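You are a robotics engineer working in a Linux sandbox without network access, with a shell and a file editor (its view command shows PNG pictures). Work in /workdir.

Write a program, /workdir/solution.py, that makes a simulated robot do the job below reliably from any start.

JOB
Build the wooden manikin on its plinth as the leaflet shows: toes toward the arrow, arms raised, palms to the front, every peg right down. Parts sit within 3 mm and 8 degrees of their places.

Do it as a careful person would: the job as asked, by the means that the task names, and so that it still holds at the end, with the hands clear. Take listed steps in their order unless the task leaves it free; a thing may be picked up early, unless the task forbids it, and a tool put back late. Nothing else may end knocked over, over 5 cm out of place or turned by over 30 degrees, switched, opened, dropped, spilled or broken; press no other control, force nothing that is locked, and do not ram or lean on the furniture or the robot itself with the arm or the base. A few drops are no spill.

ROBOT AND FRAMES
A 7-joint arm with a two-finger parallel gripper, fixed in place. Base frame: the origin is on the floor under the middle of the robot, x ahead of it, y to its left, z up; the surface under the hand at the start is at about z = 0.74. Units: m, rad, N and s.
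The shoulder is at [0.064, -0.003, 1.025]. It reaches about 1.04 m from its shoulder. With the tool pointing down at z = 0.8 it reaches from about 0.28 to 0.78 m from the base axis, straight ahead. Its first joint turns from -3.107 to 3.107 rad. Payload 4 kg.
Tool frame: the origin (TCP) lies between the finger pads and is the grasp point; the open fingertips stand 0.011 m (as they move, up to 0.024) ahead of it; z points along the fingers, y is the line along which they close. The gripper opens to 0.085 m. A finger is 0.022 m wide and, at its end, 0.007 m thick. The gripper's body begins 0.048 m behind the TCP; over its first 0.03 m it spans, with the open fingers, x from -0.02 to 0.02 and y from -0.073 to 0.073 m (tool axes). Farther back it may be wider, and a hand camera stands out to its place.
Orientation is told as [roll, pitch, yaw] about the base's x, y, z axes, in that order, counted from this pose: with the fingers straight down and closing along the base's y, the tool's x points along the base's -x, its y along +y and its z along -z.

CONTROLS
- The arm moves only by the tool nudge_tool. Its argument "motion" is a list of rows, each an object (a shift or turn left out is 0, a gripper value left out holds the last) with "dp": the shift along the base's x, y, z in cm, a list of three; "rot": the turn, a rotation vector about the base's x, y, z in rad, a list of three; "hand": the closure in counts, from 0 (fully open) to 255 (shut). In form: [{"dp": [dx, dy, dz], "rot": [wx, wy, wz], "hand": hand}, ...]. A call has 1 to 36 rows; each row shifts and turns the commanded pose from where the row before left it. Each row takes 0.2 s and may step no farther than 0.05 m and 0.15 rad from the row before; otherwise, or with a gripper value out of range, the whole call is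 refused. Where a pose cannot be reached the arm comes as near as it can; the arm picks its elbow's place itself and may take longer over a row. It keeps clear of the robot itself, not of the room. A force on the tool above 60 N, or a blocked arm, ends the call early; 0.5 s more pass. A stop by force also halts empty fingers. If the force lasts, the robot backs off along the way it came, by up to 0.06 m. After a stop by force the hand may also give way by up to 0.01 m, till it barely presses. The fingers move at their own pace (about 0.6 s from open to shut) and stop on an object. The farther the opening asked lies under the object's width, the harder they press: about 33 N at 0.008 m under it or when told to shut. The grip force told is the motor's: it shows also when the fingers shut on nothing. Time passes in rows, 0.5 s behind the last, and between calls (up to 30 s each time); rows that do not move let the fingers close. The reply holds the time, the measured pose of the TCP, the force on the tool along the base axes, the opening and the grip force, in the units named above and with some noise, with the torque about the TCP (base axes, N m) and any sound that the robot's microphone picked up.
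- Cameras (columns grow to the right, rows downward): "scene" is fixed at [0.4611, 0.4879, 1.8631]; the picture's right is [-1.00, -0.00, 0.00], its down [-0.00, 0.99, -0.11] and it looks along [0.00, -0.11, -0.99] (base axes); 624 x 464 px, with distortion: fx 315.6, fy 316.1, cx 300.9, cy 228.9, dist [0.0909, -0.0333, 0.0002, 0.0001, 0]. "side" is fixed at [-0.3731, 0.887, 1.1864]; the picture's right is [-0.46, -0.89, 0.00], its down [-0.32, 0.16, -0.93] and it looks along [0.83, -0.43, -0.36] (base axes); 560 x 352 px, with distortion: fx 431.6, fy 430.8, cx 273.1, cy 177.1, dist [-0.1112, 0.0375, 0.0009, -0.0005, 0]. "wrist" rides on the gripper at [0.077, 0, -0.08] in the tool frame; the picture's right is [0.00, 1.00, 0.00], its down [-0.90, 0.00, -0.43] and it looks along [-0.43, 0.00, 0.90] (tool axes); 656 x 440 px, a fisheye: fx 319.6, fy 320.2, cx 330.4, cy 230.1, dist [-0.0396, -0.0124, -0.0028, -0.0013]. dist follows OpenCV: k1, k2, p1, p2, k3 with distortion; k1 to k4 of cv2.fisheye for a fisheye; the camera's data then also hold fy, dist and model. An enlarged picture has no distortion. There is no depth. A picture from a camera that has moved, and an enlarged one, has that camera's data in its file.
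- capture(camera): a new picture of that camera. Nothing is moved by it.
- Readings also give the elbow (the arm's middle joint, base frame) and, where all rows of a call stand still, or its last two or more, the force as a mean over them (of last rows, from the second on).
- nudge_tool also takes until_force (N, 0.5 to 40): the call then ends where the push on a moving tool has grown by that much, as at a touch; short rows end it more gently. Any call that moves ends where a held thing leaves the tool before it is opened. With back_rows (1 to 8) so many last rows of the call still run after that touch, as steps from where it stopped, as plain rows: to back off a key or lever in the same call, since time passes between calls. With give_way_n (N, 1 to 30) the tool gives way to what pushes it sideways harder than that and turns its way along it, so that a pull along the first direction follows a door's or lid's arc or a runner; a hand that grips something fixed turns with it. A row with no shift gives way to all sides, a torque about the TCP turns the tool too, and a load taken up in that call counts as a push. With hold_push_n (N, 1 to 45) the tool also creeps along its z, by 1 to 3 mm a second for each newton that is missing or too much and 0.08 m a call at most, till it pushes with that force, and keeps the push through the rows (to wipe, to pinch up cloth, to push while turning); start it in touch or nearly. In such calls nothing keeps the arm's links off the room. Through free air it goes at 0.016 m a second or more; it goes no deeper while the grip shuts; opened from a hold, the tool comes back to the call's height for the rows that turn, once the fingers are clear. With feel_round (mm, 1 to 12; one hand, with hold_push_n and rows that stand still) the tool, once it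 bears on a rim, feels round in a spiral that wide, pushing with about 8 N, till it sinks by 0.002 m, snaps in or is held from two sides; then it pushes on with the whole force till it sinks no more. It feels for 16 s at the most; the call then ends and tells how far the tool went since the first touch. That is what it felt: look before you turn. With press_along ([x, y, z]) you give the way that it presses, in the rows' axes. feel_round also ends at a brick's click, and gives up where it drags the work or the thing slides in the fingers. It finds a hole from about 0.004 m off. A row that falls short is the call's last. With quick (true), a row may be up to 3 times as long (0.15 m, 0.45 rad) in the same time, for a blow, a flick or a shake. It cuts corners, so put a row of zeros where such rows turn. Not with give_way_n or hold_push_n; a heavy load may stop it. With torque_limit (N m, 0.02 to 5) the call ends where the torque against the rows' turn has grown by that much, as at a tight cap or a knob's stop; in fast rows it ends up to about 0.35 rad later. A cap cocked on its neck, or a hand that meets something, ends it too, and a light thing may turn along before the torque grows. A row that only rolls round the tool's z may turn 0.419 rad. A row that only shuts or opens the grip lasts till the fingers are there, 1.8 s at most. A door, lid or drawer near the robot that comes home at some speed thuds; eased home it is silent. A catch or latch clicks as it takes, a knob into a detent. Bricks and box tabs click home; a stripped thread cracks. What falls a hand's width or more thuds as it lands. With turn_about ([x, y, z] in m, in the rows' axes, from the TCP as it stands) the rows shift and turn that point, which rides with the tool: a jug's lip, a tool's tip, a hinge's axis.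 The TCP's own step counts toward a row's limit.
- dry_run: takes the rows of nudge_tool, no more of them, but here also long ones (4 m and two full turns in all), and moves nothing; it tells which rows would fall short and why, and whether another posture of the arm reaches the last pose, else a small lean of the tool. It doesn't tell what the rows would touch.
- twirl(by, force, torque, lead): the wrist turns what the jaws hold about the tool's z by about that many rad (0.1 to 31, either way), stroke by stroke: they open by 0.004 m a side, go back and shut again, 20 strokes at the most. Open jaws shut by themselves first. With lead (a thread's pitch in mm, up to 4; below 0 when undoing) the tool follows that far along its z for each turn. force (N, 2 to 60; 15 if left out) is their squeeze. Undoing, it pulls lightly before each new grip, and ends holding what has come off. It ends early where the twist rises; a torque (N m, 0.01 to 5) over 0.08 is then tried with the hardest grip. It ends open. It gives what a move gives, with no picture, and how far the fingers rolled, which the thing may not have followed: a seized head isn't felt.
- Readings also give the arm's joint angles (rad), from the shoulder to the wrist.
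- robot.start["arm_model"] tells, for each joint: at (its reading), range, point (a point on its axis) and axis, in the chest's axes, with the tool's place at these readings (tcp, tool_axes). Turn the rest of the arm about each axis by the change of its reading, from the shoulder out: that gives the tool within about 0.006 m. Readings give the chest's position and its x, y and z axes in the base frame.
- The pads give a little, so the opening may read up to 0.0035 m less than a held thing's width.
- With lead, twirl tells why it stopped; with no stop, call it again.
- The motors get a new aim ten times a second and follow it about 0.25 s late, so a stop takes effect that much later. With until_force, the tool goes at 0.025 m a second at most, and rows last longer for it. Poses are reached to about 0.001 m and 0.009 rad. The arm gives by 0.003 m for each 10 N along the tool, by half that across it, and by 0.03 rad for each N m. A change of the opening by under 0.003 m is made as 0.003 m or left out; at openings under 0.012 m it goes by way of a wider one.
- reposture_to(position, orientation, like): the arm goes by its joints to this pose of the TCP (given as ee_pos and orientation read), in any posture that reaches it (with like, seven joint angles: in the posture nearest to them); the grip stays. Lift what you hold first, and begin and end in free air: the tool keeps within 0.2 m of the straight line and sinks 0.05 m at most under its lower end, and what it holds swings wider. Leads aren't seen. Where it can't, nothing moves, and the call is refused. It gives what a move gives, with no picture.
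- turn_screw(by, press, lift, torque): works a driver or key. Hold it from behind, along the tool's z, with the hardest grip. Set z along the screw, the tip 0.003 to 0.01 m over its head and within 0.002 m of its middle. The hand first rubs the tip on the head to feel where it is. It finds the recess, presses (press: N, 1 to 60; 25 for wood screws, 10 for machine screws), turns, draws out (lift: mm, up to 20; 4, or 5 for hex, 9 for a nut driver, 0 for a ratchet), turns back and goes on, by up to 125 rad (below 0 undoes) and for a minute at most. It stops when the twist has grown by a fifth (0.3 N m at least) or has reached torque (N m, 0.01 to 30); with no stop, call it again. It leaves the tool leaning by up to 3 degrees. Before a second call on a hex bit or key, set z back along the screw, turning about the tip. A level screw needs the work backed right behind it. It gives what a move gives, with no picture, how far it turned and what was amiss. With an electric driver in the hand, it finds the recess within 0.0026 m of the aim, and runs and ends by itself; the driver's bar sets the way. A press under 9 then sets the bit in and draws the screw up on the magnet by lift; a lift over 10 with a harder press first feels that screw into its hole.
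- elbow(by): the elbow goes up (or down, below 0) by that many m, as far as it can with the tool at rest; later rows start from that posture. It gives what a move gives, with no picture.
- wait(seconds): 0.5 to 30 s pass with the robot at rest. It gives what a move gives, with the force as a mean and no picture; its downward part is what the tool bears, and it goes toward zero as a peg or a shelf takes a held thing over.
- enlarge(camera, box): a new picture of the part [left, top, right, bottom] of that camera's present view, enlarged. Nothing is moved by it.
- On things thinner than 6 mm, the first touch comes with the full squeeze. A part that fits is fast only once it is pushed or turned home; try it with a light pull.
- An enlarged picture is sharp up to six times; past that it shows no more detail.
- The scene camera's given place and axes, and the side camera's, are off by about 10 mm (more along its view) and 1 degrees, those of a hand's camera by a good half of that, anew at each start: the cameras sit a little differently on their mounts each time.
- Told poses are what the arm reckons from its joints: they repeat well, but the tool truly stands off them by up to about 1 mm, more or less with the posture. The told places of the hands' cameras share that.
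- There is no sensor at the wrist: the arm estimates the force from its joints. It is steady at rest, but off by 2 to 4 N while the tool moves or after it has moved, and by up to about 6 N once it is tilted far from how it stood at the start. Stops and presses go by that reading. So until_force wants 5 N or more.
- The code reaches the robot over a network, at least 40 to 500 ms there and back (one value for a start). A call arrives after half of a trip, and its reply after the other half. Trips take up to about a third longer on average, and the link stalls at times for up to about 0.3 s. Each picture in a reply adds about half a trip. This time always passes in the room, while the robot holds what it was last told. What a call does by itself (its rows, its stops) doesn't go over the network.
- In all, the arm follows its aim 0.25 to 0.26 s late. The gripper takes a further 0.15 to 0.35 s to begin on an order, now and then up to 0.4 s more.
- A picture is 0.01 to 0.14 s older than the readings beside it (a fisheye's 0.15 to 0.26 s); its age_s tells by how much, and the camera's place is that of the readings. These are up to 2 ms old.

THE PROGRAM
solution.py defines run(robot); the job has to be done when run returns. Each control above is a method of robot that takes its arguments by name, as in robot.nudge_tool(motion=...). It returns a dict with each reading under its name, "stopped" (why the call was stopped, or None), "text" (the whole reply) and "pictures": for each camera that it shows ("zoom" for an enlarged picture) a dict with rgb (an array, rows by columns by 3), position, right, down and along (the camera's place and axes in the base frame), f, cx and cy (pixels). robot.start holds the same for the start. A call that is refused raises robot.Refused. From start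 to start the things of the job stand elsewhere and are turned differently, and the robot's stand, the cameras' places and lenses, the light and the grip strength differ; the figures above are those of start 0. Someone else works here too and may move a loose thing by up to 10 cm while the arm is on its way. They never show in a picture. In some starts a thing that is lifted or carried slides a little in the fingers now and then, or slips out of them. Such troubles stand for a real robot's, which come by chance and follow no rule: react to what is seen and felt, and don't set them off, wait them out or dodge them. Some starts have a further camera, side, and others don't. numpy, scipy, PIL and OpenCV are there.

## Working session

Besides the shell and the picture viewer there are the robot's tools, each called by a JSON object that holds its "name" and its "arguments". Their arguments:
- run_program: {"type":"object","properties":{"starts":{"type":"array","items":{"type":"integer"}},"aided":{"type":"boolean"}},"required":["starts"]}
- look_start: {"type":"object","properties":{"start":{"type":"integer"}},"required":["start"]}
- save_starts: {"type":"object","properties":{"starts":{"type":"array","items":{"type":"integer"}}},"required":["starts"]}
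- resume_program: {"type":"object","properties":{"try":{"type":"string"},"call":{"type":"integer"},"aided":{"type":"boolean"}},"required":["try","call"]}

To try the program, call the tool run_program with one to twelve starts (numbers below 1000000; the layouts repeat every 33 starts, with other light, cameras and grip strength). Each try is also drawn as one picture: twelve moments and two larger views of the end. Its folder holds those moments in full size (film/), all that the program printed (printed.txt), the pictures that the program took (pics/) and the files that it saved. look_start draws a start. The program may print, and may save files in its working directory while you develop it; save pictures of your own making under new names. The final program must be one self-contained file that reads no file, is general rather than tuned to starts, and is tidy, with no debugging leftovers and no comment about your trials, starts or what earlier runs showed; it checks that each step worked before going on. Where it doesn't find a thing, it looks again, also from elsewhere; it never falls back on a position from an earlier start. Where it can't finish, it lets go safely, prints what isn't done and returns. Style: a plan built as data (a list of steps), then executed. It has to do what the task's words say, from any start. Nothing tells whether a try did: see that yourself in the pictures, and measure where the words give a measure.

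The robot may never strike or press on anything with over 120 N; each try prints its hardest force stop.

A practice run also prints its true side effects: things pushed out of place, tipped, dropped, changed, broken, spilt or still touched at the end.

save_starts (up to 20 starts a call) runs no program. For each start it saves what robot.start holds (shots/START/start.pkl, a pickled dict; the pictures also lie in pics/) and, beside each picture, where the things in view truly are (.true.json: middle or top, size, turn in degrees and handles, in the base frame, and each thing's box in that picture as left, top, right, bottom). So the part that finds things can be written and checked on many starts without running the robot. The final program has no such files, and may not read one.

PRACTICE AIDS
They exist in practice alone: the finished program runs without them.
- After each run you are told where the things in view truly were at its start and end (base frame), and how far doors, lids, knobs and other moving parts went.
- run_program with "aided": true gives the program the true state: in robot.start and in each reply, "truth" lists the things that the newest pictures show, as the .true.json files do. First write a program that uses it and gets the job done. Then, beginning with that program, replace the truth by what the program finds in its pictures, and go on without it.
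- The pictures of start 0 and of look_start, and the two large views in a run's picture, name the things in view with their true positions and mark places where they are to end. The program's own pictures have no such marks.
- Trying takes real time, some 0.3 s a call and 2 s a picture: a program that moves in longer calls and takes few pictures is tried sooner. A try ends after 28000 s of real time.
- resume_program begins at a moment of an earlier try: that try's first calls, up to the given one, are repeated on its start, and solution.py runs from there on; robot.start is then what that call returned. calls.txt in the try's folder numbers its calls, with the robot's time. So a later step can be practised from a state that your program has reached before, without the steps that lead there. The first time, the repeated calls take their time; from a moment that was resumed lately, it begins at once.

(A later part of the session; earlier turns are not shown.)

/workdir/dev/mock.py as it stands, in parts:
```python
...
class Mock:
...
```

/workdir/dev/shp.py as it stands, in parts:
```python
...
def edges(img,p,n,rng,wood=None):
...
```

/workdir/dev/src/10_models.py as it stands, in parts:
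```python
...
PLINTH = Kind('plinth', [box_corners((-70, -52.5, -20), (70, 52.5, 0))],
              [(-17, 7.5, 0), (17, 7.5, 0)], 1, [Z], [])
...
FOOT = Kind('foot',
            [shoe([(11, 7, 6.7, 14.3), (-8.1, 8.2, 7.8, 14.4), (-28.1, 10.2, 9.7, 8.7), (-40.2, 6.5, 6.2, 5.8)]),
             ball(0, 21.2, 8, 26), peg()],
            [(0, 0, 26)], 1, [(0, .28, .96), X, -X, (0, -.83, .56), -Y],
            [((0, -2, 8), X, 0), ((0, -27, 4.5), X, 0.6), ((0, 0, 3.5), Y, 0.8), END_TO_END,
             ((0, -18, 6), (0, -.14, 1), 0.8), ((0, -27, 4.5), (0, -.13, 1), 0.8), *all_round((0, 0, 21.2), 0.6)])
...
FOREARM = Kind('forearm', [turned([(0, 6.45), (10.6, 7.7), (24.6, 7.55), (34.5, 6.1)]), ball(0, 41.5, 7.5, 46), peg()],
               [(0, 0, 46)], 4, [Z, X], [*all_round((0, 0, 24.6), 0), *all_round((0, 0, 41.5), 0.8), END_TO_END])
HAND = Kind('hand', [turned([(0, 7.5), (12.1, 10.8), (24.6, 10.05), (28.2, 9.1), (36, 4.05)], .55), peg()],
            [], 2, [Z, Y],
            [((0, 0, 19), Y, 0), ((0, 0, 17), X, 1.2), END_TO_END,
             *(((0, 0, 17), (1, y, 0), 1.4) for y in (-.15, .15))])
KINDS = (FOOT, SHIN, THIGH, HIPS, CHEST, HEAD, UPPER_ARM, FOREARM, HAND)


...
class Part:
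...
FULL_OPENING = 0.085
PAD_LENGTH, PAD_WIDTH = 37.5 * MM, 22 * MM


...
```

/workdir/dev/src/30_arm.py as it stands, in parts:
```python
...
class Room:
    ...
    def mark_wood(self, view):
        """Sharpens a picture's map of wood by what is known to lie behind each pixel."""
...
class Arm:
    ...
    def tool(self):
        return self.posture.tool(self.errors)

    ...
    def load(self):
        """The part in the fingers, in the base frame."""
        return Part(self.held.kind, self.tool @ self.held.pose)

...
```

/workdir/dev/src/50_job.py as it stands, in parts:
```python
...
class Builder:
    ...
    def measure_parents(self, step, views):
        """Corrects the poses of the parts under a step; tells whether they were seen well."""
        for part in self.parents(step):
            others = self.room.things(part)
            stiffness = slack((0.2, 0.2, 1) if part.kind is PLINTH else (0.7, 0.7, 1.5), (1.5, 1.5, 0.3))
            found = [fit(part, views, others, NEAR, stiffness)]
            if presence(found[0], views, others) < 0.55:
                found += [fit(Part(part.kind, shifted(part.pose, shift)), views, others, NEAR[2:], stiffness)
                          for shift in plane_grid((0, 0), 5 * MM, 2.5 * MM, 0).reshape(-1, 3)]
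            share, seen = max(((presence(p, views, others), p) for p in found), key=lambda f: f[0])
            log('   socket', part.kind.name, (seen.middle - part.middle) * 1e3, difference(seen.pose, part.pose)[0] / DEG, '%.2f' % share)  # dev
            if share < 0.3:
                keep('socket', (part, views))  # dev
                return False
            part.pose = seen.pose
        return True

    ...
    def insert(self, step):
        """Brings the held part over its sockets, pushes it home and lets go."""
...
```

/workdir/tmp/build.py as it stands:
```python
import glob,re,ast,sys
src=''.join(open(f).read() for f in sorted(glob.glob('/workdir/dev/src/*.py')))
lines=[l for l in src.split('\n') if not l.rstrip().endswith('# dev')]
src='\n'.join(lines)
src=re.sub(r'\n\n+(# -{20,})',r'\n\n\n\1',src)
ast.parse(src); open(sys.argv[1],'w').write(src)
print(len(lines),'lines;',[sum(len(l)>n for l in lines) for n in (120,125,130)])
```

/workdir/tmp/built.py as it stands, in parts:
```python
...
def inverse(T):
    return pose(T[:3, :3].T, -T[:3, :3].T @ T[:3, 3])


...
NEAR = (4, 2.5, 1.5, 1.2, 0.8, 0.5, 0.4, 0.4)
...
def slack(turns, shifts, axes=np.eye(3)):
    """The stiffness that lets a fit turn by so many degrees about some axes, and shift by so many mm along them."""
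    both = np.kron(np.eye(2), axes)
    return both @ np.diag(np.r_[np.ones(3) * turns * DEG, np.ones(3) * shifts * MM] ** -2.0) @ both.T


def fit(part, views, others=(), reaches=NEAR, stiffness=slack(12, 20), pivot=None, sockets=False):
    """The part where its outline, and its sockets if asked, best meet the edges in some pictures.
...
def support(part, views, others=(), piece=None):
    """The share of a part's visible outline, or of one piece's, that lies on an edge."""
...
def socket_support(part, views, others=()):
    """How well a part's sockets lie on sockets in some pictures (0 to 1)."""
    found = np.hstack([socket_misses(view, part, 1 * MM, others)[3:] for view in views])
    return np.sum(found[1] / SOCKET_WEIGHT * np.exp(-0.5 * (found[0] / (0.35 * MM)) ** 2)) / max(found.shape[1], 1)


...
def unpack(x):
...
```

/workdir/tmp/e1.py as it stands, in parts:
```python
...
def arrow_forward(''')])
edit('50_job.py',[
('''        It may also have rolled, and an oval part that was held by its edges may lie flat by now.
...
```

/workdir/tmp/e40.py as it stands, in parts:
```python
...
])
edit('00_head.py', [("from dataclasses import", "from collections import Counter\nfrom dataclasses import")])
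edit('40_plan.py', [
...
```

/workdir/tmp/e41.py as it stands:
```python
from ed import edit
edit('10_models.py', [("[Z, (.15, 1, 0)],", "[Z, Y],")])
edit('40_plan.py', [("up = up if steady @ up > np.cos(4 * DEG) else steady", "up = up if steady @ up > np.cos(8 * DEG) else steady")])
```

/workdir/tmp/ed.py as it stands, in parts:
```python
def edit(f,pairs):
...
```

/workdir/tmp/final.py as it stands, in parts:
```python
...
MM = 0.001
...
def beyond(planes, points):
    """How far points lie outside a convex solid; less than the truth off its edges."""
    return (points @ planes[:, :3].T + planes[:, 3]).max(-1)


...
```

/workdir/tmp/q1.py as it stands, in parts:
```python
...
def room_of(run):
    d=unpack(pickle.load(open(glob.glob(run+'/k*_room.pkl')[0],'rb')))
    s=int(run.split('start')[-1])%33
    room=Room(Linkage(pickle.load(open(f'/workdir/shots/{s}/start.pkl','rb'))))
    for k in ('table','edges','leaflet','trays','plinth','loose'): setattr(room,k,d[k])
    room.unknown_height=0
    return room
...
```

```bash
cd /workdir/tmp; for i in $(seq 70); do [ $(cat m13.txt m30.txt | grep -c ' END \|Traceback') -ge 2 ] && break; sleep 8; done; grep 'HIT\|TROUBLE\|END\|Traceback\|trouble' m13.txt m30.txt | cut -c1-150; tail -qn1 m13.txt m30.txt | cut -c1-200; cat > e.py <<'E'
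from ed import *
edit('10_models.py',[("UPPER_ARM, FOREARM, HAND)\n","UPPER_ARM, FOREARM, HAND)  # dev\n"),("= 37.5 * MM, 22 * MM\n","= 37.5 * MM, 22 * MM  # dev\n")])
edit('00_head.py',[("outside a convex solid; less than the truth off its edges.","outside a convex solid; off its edges this is an underestimate.")])
E
python3 e.py; python3 build.py final.py; python3 lint.py final.py; tail -62 final.py
```

```text
m13.txt:1019 END [] cpu 267
m30.txt: 386 TROUBLE the right foot cannot be set in with this grip
m30.txt: 523    MOCK HELD HIT plinth
m30.txt: 577 TROUBLE the right foot did not end up in place
m30.txt: 603    MOCK HELD HIT plinth
m30.txt:1224    MOCK HIT hand -0.4
m30.txt:1748 END ['left hand', 'the last check'] cpu 445
m30.txt:360 884 [(343, 'put', 'foot', np.float64(0.2), 1), (400, 'put', 'foot', np.float64(-0.0), 0), (464, 'RIM', 'foot', array([-0.06, -2.52,  9.12]
233 522 []
360 884 [(343, 'put', 'foot', np.float64(0.2), 1), (400, 'put', 'foot', np.float64(-0.0), 0), (464, 'RIM', 'foot', array([-0.06, -2.52,  9.12])), (526, 'HELD HIT', 'plinth'), (527, 'put', 'foot', np.f
2362 lines; [0, 0, 0]
unused {'_', '__init__', '__post_init__'}
undefined set()
['        light = sign * np.log([sample(view.rgb, view.pixels(spots))[:, 2] + 10 for view in views])']
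        return self.hand.put_down(move.target)

    def look_in_place(self, steps):
        """A part that is nowhere on the table may be in its place after all."""
        for step in steps:
            self.room.built[step.name] = Part(step.kind, self.goal(step))
            with suppress(Trouble):
                return self.make_sure(step)
            self.room.built.pop(step.name, None)
        raise Trouble(f'the {steps[0].name} cannot be found')

    def recover(self):
        """After trouble: frees the hand, and checks the figure. A part that slipped over its place may be in it."""
        step, self.under_way = self.under_way, None
        self.arm.slide(Z * 0.025, 0.005, until_force=8)
        if self.arm.held:
            self.hand.put_down()
        elif step and np.linalg.norm(self.room.lost[-1].middle - self.goal(step)[:3, 3]) < 0.075:
            self.room.built[step.name] = Part(step.kind, self.goal(step))
        self.review()

    def build(self):
        self.arm.slide(Z * max(0.0, 1.07 - self.arm.tool[2, 3]))
        self.finder.explore()
        best, tries, troubled = 0, 0, False
        while tries < PATIENCE:
            try:
                if troubled:
                    self.recover()
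                elif not self.pending():
                    self.review()
                troubled = False
                if not self.pending():
                    return
                self.advance()
            except SETBACKS as trouble:
                print('Trouble:', trouble)
                troubled = True
            best, tries = (len(self.room.built), 0) if len(self.room.built) > best else (best, tries + 1)
        raise Trouble('there were too many tries in vain')

    def withdraw(self):
        """Lets go of what is held, and takes the hand well away from the figure."""
        if self.arm.held:
            self.hand.put_down()
        if self.room.plinth:
            side = heading(self.room.plinth.middle)
            self.arm.travel(hanging(turn(Z * (side - np.copysign(0.7, side))) @ (0.5, 0, 1.1)))


def run(robot):
    builder, left = Builder(robot), []
    phases = ((builder.build, TIME_LIMIT, 'the last check'), (builder.withdraw, np.inf, 'drawing back'))
    for phase, deadline, name in phases:
        try:
            builder.arm.deadline = deadline
            phase()
        except (*SETBACKS, TimeUp, robot.Refused) as trouble:
            print('Given up:', trouble)
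            left.append(name)
    left = [step.name for step in builder.pending()] + left
    print('Not done: ' + ', '.join(left) if left else 'The manikin is built.')
```

```bash
cd /workdir/tmp; awk '$1>=1200' m30.txt | grep -v 'seek\|lead\|lined\|socket\| open \|slid\|miss \|down to\|at pick' | sed 's/  */ /g' | cut -c1-130 | tail -50; grep 'Given\|Not done' m30.txt
```

```text
Trouble: the right foot cannot be set in with this grip
Trouble: the right foot did not end up in place
1202 stopped: force [0 0 6]
1202 MOCK seated hand [0.15 0.01 0.28]
1214 SITS right hand [-0.04 0.01 -0.02] [-0.03 0.19 -0.88] 0.76
1214 == shove hand [-9.57 23.1 0. ] tilt 23
1224 MOCK HIT hand -0.4
1248 spot [848.35 199.1 ] hand [857.98 175.9 745.8 ] 0.97
1248 == shove hand [-9.57 23.1 0. ] tilt 23
1286 spot [848.34 199.1 ] hand [857.98 175.89 745.8 ] 0.98
1286 == shove hand [-21.05 50.81 0. ] tilt 23
1317 spot [836.86 226.82] hand [857.98 175.87 745.81] 0.98
1327 spot [857.98 175.87] hand [857.99 175.88 745.78] 0.98
1327 == shove hand [-21.05 50.81 0. ] tilt 23
1351 spot [836.86 226.83] hand [857.99 175.88 745.79] 0.98
1360 spot [857.99 175.88] hand [857.99 175.88 745.78] 0.98
1360 == shove hand [-21.05 50.81 0. ] tilt 23
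1385 spot [836.86 226.82] hand [857.98 175.87 745.84] 0.98
1394 spot [857.98 175.87] hand [858. 175.88 745.78] 0.98
1394 == shove hand [-9.57 23.1 0. ] tilt 23
1426 spot [848.34 199.11] hand [857.98 175.9 745.8 ] 0.98
1426 == shove hand [-9.57 23.1 0. ] tilt 23
1464 spot [848.34 199.1 ] hand [857.98 175.9 745.8 ] 0.98
1464 == shove hand [-9.57 23.1 0. ] tilt 23
1503 spot [848.35 199.1 ] hand [857.98 175.9 745.8 ] 0.97
1503 == shove hand [-9.57 23.1 0. ] tilt 23
1541 spot [848.34 199.1 ] hand [857.98 175.9 745.82] 0.97
1541 == shove hand [-21.05 50.81 0. ] tilt 23
1572 spot [836.86 226.82] hand [857.98 175.87 745.82] 0.98
1581 spot [857.98 175.87] hand [858. 175.88 745.78] 0.98
1581 == shove hand [-21.05 50.81 0. ] tilt 23
1606 spot [836.86 226.82] hand [857.99 175.88 745.82] 0.98
1615 spot [857.99 175.88] hand [857.99 175.89 745.8 ] 0.98
1615 == shove hand [-9.57 23.1 0. ] tilt 23
1648 spot [848.34 199.1 ] hand [857.97 175.89 745.81] 0.98
1648 == shove hand [-9.57 23.1 0. ] tilt 23
1686 spot [848.34 199.1 ] hand [857.98 175.9 745.82] 0.98
1686 == shove hand [-9.57 23.1 0. ] tilt 23
1725 spot [848.34 199.1 ] hand [857.98 175.91 745.81] 0.97
1725 == shove hand [-9.57 23.1 0. ] tilt 23
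Given up: there were too many tries in vain
Not done: left hand, the last check
1748 END ['left hand', 'the last check'] cpu 445
Given up: there were too many tries in vain
Not done: left hand, the last check
```

```bash
cd /workdir/tmp; grep -A3 '== shove' ../runs/0[12]*/log.txt | grep 'shove\|spot' | sed 's/  */ /g; s/..\/runs\///' | cut -c1-120 | tail -12; awk '$1>=300 && $1<=640' m30.txt | grep -v 'lead\|lined\| open \|slid\|at pick\|Trouble\|Given\|Not done' | awk '/ seek /{n++; if(n%3==0) print; next}{print}' | sed 's/  */ /g' | cut -c1-120 | head -70
```

```text
025_start162/log.txt:1721 == shove hand [-9.57 23.1 0. ] tilt 23
027_start195/log.txt:2434 == shove hand [-9.57 23.1 0. ] tilt 23
027_start195/log.txt-2475 spot [848.6 199.22] hand [861.12 194.64 746.49] 0.90
027_start228/log.txt:2556 == shove hand [-9.57 23.1 0. ] tilt 23
027_start228/log.txt-2597 spot [847.95 198.45] hand [859.29 192.35 746.94] 0.90
 308 socket plinth [ 0.12 -1.5 -0.08] [ 0.03 -0. 0.22] 0.83
 308 SITS left foot [ 0.09 -0.13 0.01] [ 0.12 -0.28 -0.22] 0.58
 308 == right foot cost 8.92 rest 90 w 8.9 tilts 10 75 tcp [-18.11 -38.48 2.96]
 317 MOCK gripped foot -0.1
 319 closed 9.8 for 8.9 [0 0 0] 33.0
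 322 seek [ 0.05 0.05 -0.19] [0.09 0.1 0.02] 0.90
 335 seek [ 0.1 0.01 -0.12] [ 0.06 0.03 -0.04] 0.86
 342 stopped: force [0 0 5]
 342 MOCK put foot 0.2 1
 363 spot [449.77 299.81] foot [449.88 299.81 765.61] 0.98
 363 == right foot cost 3.19 final w 15.8 tilts 45 45 tcp [ -0. -14.46 35.66]
 374 MOCK gripped foot -0.0
 376 closed 15.5 for 15.8 [0 0 0] 33.0
 386 seek [-0.16 0.01 0.19] [-0.18 -0.3 -0.09] 1.08
 386 socket plinth [ 0.43 -6.49 0.08] [-0. 0.02 -0.12] 0.80
 386 TROUBLE the right foot cannot be set in with this grip
 388 seek [-0.03 -0.01 0.06] [-0.09 -0.04 -0.01] 1.07
 393 seek [ 0.02 0.01 -0.04] [0.15 0.02 0. ] 1.10
 399 stopped: force [0 0 5]
 399 MOCK put foot -0.0 0
 414 spot [449.95 300.23] foot [449.93 300.4 764.56] 0.98
 423 plinth [ 0.04 -0.38 -0.01] 0.50
 433 socket plinth [-0.41 6.5 -0.08] [ 0.01 -0.03 0.1 ] 0.76
 433 SITS left foot [ 0.23 -0.31 0.15] [ 0.73 -0.69 -0.47] 0.58
 433 == right foot cost 1.13 final w 15.8 tilts 26 30 tcp [-0. -6.22 31.98]
 446 MOCK gripped foot -0.2
 448 closed 15.6 for 15.8 [0 0 0] 33.0
 457 seek [-1.05 0.11 0.88] [-0.75 -0.31 0.05] 1.06
 457 socket plinth [ 0.14 -3.37 0.12] [-0.02 -0.01 -0.17] 0.80
 462 seek [-0.6 0.01 0.64] [-0.37 -1.15 0.01] 0.90
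 462 MOCK RIM foot [-0.06 -2.52 9.12]
 464 stopped: force [0 0 6]
 464 down to 9.3 [0 0 6]
 465 seek [-0.83 0.02 1.02] [-0.3 -0.22 -0.12] 0.95
 465 miss [-0.06 0.28 9.28]
 466 stopped: force [ 0 0 12]
 466 down to 9.3 [ 0 0 12]
 466 seek [-0.8 0.02 0.99] [-0.3 -0.19 -0.12] 0.97
 466 miss [-0.06 0.28 9.28]
 467 stopped: force [ 0 0 18]
 467 down to 9.3 [ 0 0 18]
 468 seek [-0.81 0.02 1. ] [-0.35 -0.19 -0.12] 0.97
 468 miss [-0.06 0.28 9.28]
 470 stopped: force [ 0 0 15]
 470 down to 9.3 [ 0 0 15]
 471 seek [-0.8 0.02 0.99] [-0.33 -0.18 -0.13] 0.96
 471 miss [0.94 0.28 9.28]
 473 stopped: force [ 0 0 15]
 473 down to 9.3 [ 0 0 15]
 473 seek [-0.83 0.02 1.02] [-0.33 -0.19 -0.12] 0.96
 473 miss [-1.06 0.28 9.28]
 475 stopped: force [ 0 0 15]
 475 down to 9.3 [ 0 0 15]
 476 seek [-0.94 0.03 1.14] [-0.41 -0.28 -0.11] 0.94
 476 miss [-0.06 1.28 9.28]
 478 stopped: force [ 0 0 15]
 478 down to 9.3 [ 0 0 15]
 478 seek [-0.78 0.01 0.96] [-0.3 -0.19 -0.14] 0.95
 478 miss [-0.06 -0.72 9.28]
 484 seek [-0.5 0.02 0.63] [-0.47 -0.33 -0.01] 0.99
 484 socket plinth [ 0.08 0.1 -0.04] [-0.05 0.06 -0.08] 0.67
 488 seek [-0.79 0.02 0.77] [ 0.04 -1.26 0.01] 0.93
 491 stopped: force [0 0 6]
 491 down to 9.0 [0 0 6]
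 492 seek [-0.72 0.03 0.82] [ 0.06 -0.12 -0.1 ] 0.94
 492 miss [0.09 0.09 8.99]
 493 stopped: force [ 0 0 12]
 493 down to 9.0 [ 0 0 12]
 493 seek [-0.72 0.03 0.82] [ 0.04 -0.11 -0.09] 0.95
 493 miss [0.09 0.09 8.99]
```

```bash
cd /workdir/tmp; grep -h 'socket plinth' ../runs/02[4-7]*/log.txt ../runs/030*/log.txt | wc -l; for f in ../runs/02[4-7]*/log.txt ../runs/030*/log.txt; do grep 'socket ' $f | tr -d '[]' | awk -v f=$(basename $(dirname $f)) '{n=NF; x=$(n-6); y=$(n-5); if (x*x+y*y>1.8*1.8) print f,$0}'; done | sed 's/  */ /g' | cut -c1-110 | head -30; awk '$1>=676 && $1<=743' ../runs/027_start195/log.txt | grep -v 'lead' | sed 's/  */ /g' | cut -c1-110 | tail -22
```

```text
218
024_start101 644 socket plinth -0.34 -2.34 0. -0.01 0.38 -0.05 0.46
024_start101 1026 socket shin -0.68 -1.86 -0.03 0.04 0.05 0.08 0.84
024_start101 1039 socket shin -0.82 -1.85 -0.09 -0. 0.06 -0.11 0.85
024_start101 1908 socket forearm 0.78 -1.96 -0.21 0. 0.06 -0.03 0.84
024_start112 641 socket foot -1.06 -1.85 -0.12 -0.01 -0.1 -1.01 0.97
024_start112 713 socket foot -0.89 -2.05 -0.06 0.21 -0.35 -0.71 0.95
024_start112 1671 socket forearm 1.89 3.08 -0.09 -0.13 -0.25 0.07 0.74
024_start112 1698 socket chest 0.4 2.23 -0.04 -0.11 0.02 0.04 0.88
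024_start115 1746 socket forearm 0.15 2. 0.08 -0.1 0.16 0.25 0.73
025_start154 1604 socket forearm 0.25 1.91 -0.05 -0.16 0.17 -0.22 0.70
025_start162 715 socket plinth 0.07 1.9 0.38 -0.51 -0.14 0.24 0.50
025_start162 1956 socket chest -0.44 4.47 0.06 -0.39 0.05 0.57 0.77
025_start162 2531 socket forearm -1.6 3.12 -0.03 -0.49 -0.29 -0.11 0.73
026_start177 578 socket plinth -0.29 -2.01 -0.09 0.18 -0.02 0.01 0.71
026_start180 2000 socket forearm 5.07 -0.16 0.01 -0.5 0.14 0.08 0.40
026_start180 2042 socket forearm -4.97 -4.92 -0.01 -0.05 0.02 -0.01 0.31
026_start180 2060 socket forearm 2.74 -4.86 -0.07 -0.16 -0.14 0.07 0.31
026_start180 2078 socket forearm 4.9 -0.08 0.03 0.27 0.05 -0.01 0.31
 676 spot [450.09 300.15] foot [451.69 300.66 765.81] 0.84
 676 == right foot cost 3.17 final w 15.8 tilts 45 45 tcp [ -0. -16.94 28.94]
 687 at pick [-0.16 -0.99 -0.14] [-1.69 0.16 -0.05] 0.85
 698 open 6.7 [-0.97 0.57 -0.25]
 699 closed 17.3 for 15.8 [-0.8 -0.9 1. ] 19.0
 718 seek [-0. 0. -0.] [0. 0. 0.] 0.20
 718 seek [ 0.05 -0.22 -0.06] [ 0.42 -2.17 -0.74] 0.20
 718 seek [-5.96 0.06 -4.23] [ 0.47 -2.24 0.09] 0.53
 718 socket plinth [ 0.11 -0.36 0.02] [-0.11 0.13 0.1 ] 0.95
 738 lined up 1 [0.26 0.12 1.52] [ 0.14 0.11 -0.11]
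 738 seek [-0. -0. 0.] [0. 0. 0.] 0.36
 738 seek [-0.52 -0.1 -0.39] [0.99 3.77 1.19] 0.50
 738 seek [-2.38 -0.13 0.62] [-0.27 -5.41 3.01] 0.65
 738 slid? 4.5 mm, 0.36 -> 0.65
 743 TROUBLE the right foot cannot be set in as it lies in the fingers
```

```bash
cd /workdir/tmp; cat > n11.py <<'E'
from q1 import *
R=[]
for run in sorted(glob.glob('/workdir/runs/02[4-7]_start*')+glob.glob('/workdir/runs/030*'))[int(sys.argv[1])::2]:
    if run[-3:] in('217','235','240','250','260'): continue
    room=room_of(run)
    for f in sorted(glob.glob(run+'/k*_aim.pkl'))[:4]:
        name,parents,sockets,held,load_,things=unpack(pickle.load(open(f,'rb')))
        if 'foot' not in name: continue
        part=parents[0]; others=[t for t in things if t.kind is not PLINTH]
        room.loose=[]; room.plinth=part
        for v in sockets: room.mark_wood(v); v.hiding=[Part(FOOT,v.tool@inverse(held[-1].tool)@load_.pose)]
        st=slack((0.2,0.2,1),(1.5,1.5,0.3))
        a=fit(part,sockets,others,NEAR,st); b=fit(part,sockets,others,NEAR,st,sockets=True)
        d=(b.middle-a.middle)*1e3
        R.append(np.linalg.norm(d[:2]))
        if R[-1]>.3 or support(a,sockets,others)<.65: print(run[-3:],name,(a.middle-part.middle)[:2]*1e3,(b.middle-part.middle)[:2]*1e3,'%.2f %.2f | %.2f %.2f'%(support(a,sockets,others),support(b,sockets,others),socket_support(a,sockets,others),socket_support(b,sockets,others)))
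print(len(R),np.percentile(R,(50,90,100)))
E
python3 n11.py 0 & python3 n11.py 1; wait
```

```text
110 right foot [-0.191  0.005] [-0.559  0.085] 0.84 0.81 | 0.53 0.95
177 right foot [-0.281 -1.987] [ 0.028 -0.229] 0.71 0.90 | 0.00 0.10
47 [0.056 0.143 1.786]
230 right foot [0.166 0.288] [-0.144  0.548] 0.81 0.73 | 0.47 0.85
230 left foot [ 0.138 -0.132] [-0.089  0.16 ] 0.71 0.65 | 0.23 0.45
50 [0.075 0.183 0.404]
```

```bash
cd /workdir/tmp; cat > e.py <<'E'
from ed import *
edit('50_job.py',[("""            stiffness = slack((0.2, 0.2, 1) if part.kind is PLINTH else (0.7, 0.7, 1.5), (1.5, 1.5, 0.3))
            found = [fit(part, views, others, NEAR, stiffness)]
""","""            stiffness = slack((0.2, 0.2, 1) if part.kind is PLINTH else (0.7, 0.7, 1.5), (1.5, 1.5, 0.3))
            found = [fit(part, views, others, NEAR, stiffness, sockets=part.kind is PLINTH)]
""")])
E
python3 e.py; python3 build.py ../solution.py; python3 lint.py ../solution.py; cp -r ../dev/src ../dev/src_031; cp ../solution.py ../dev/final_031.py; cat > uf.py <<'E'
import os; os.environ['OMP_NUM_THREADS']=os.environ['OPENBLAS_NUM_THREADS']='1'
import sys; sys.path.insert(0,'/workdir/dev'); sys.path.insert(0,'/workdir')
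from mock import *
import solution, resource
cv2.setNumThreads(1)
solution.TIME_LIMIT=float(sys.argv[2])
robot=Mock(int(sys.argv[1])); solution.run(robot); print(robot.pics,robot.calls,[e[:3] for e in robot.events], resource.getrusage(0).ru_maxrss//1024)
E
timeout 500 python3 uf.py 4 480 | cut -c1-600
```

```text
2362 lines; [0, 0, 0]
unused {'__init__', '_', '__post_init__'}
undefined set()
['        light = sign * np.log([sample(view.rgb, view.pixels(spots))[:, 2] + 10 for view in views])']
Given up: the time is up
Not done: right thigh, left thigh, hips, chest, head, right upper arm, left upper arm, right forearm, left forearm, right hand, left hand, the last check
116 258 [(283, 'gripped', 'foot'), (309, 'seated', 'foot'), (336, 'gripped', 'foot'), (361, 'seated', 'foot'), (384, 'gripped', 'shin'), (403, 'seated', 'shin'), (434, 'gripped', 'shin'), (452, 'seated', 'shin'), (475, 'gripped', 'thigh'), (503, 'put', 'thigh')] 260
```

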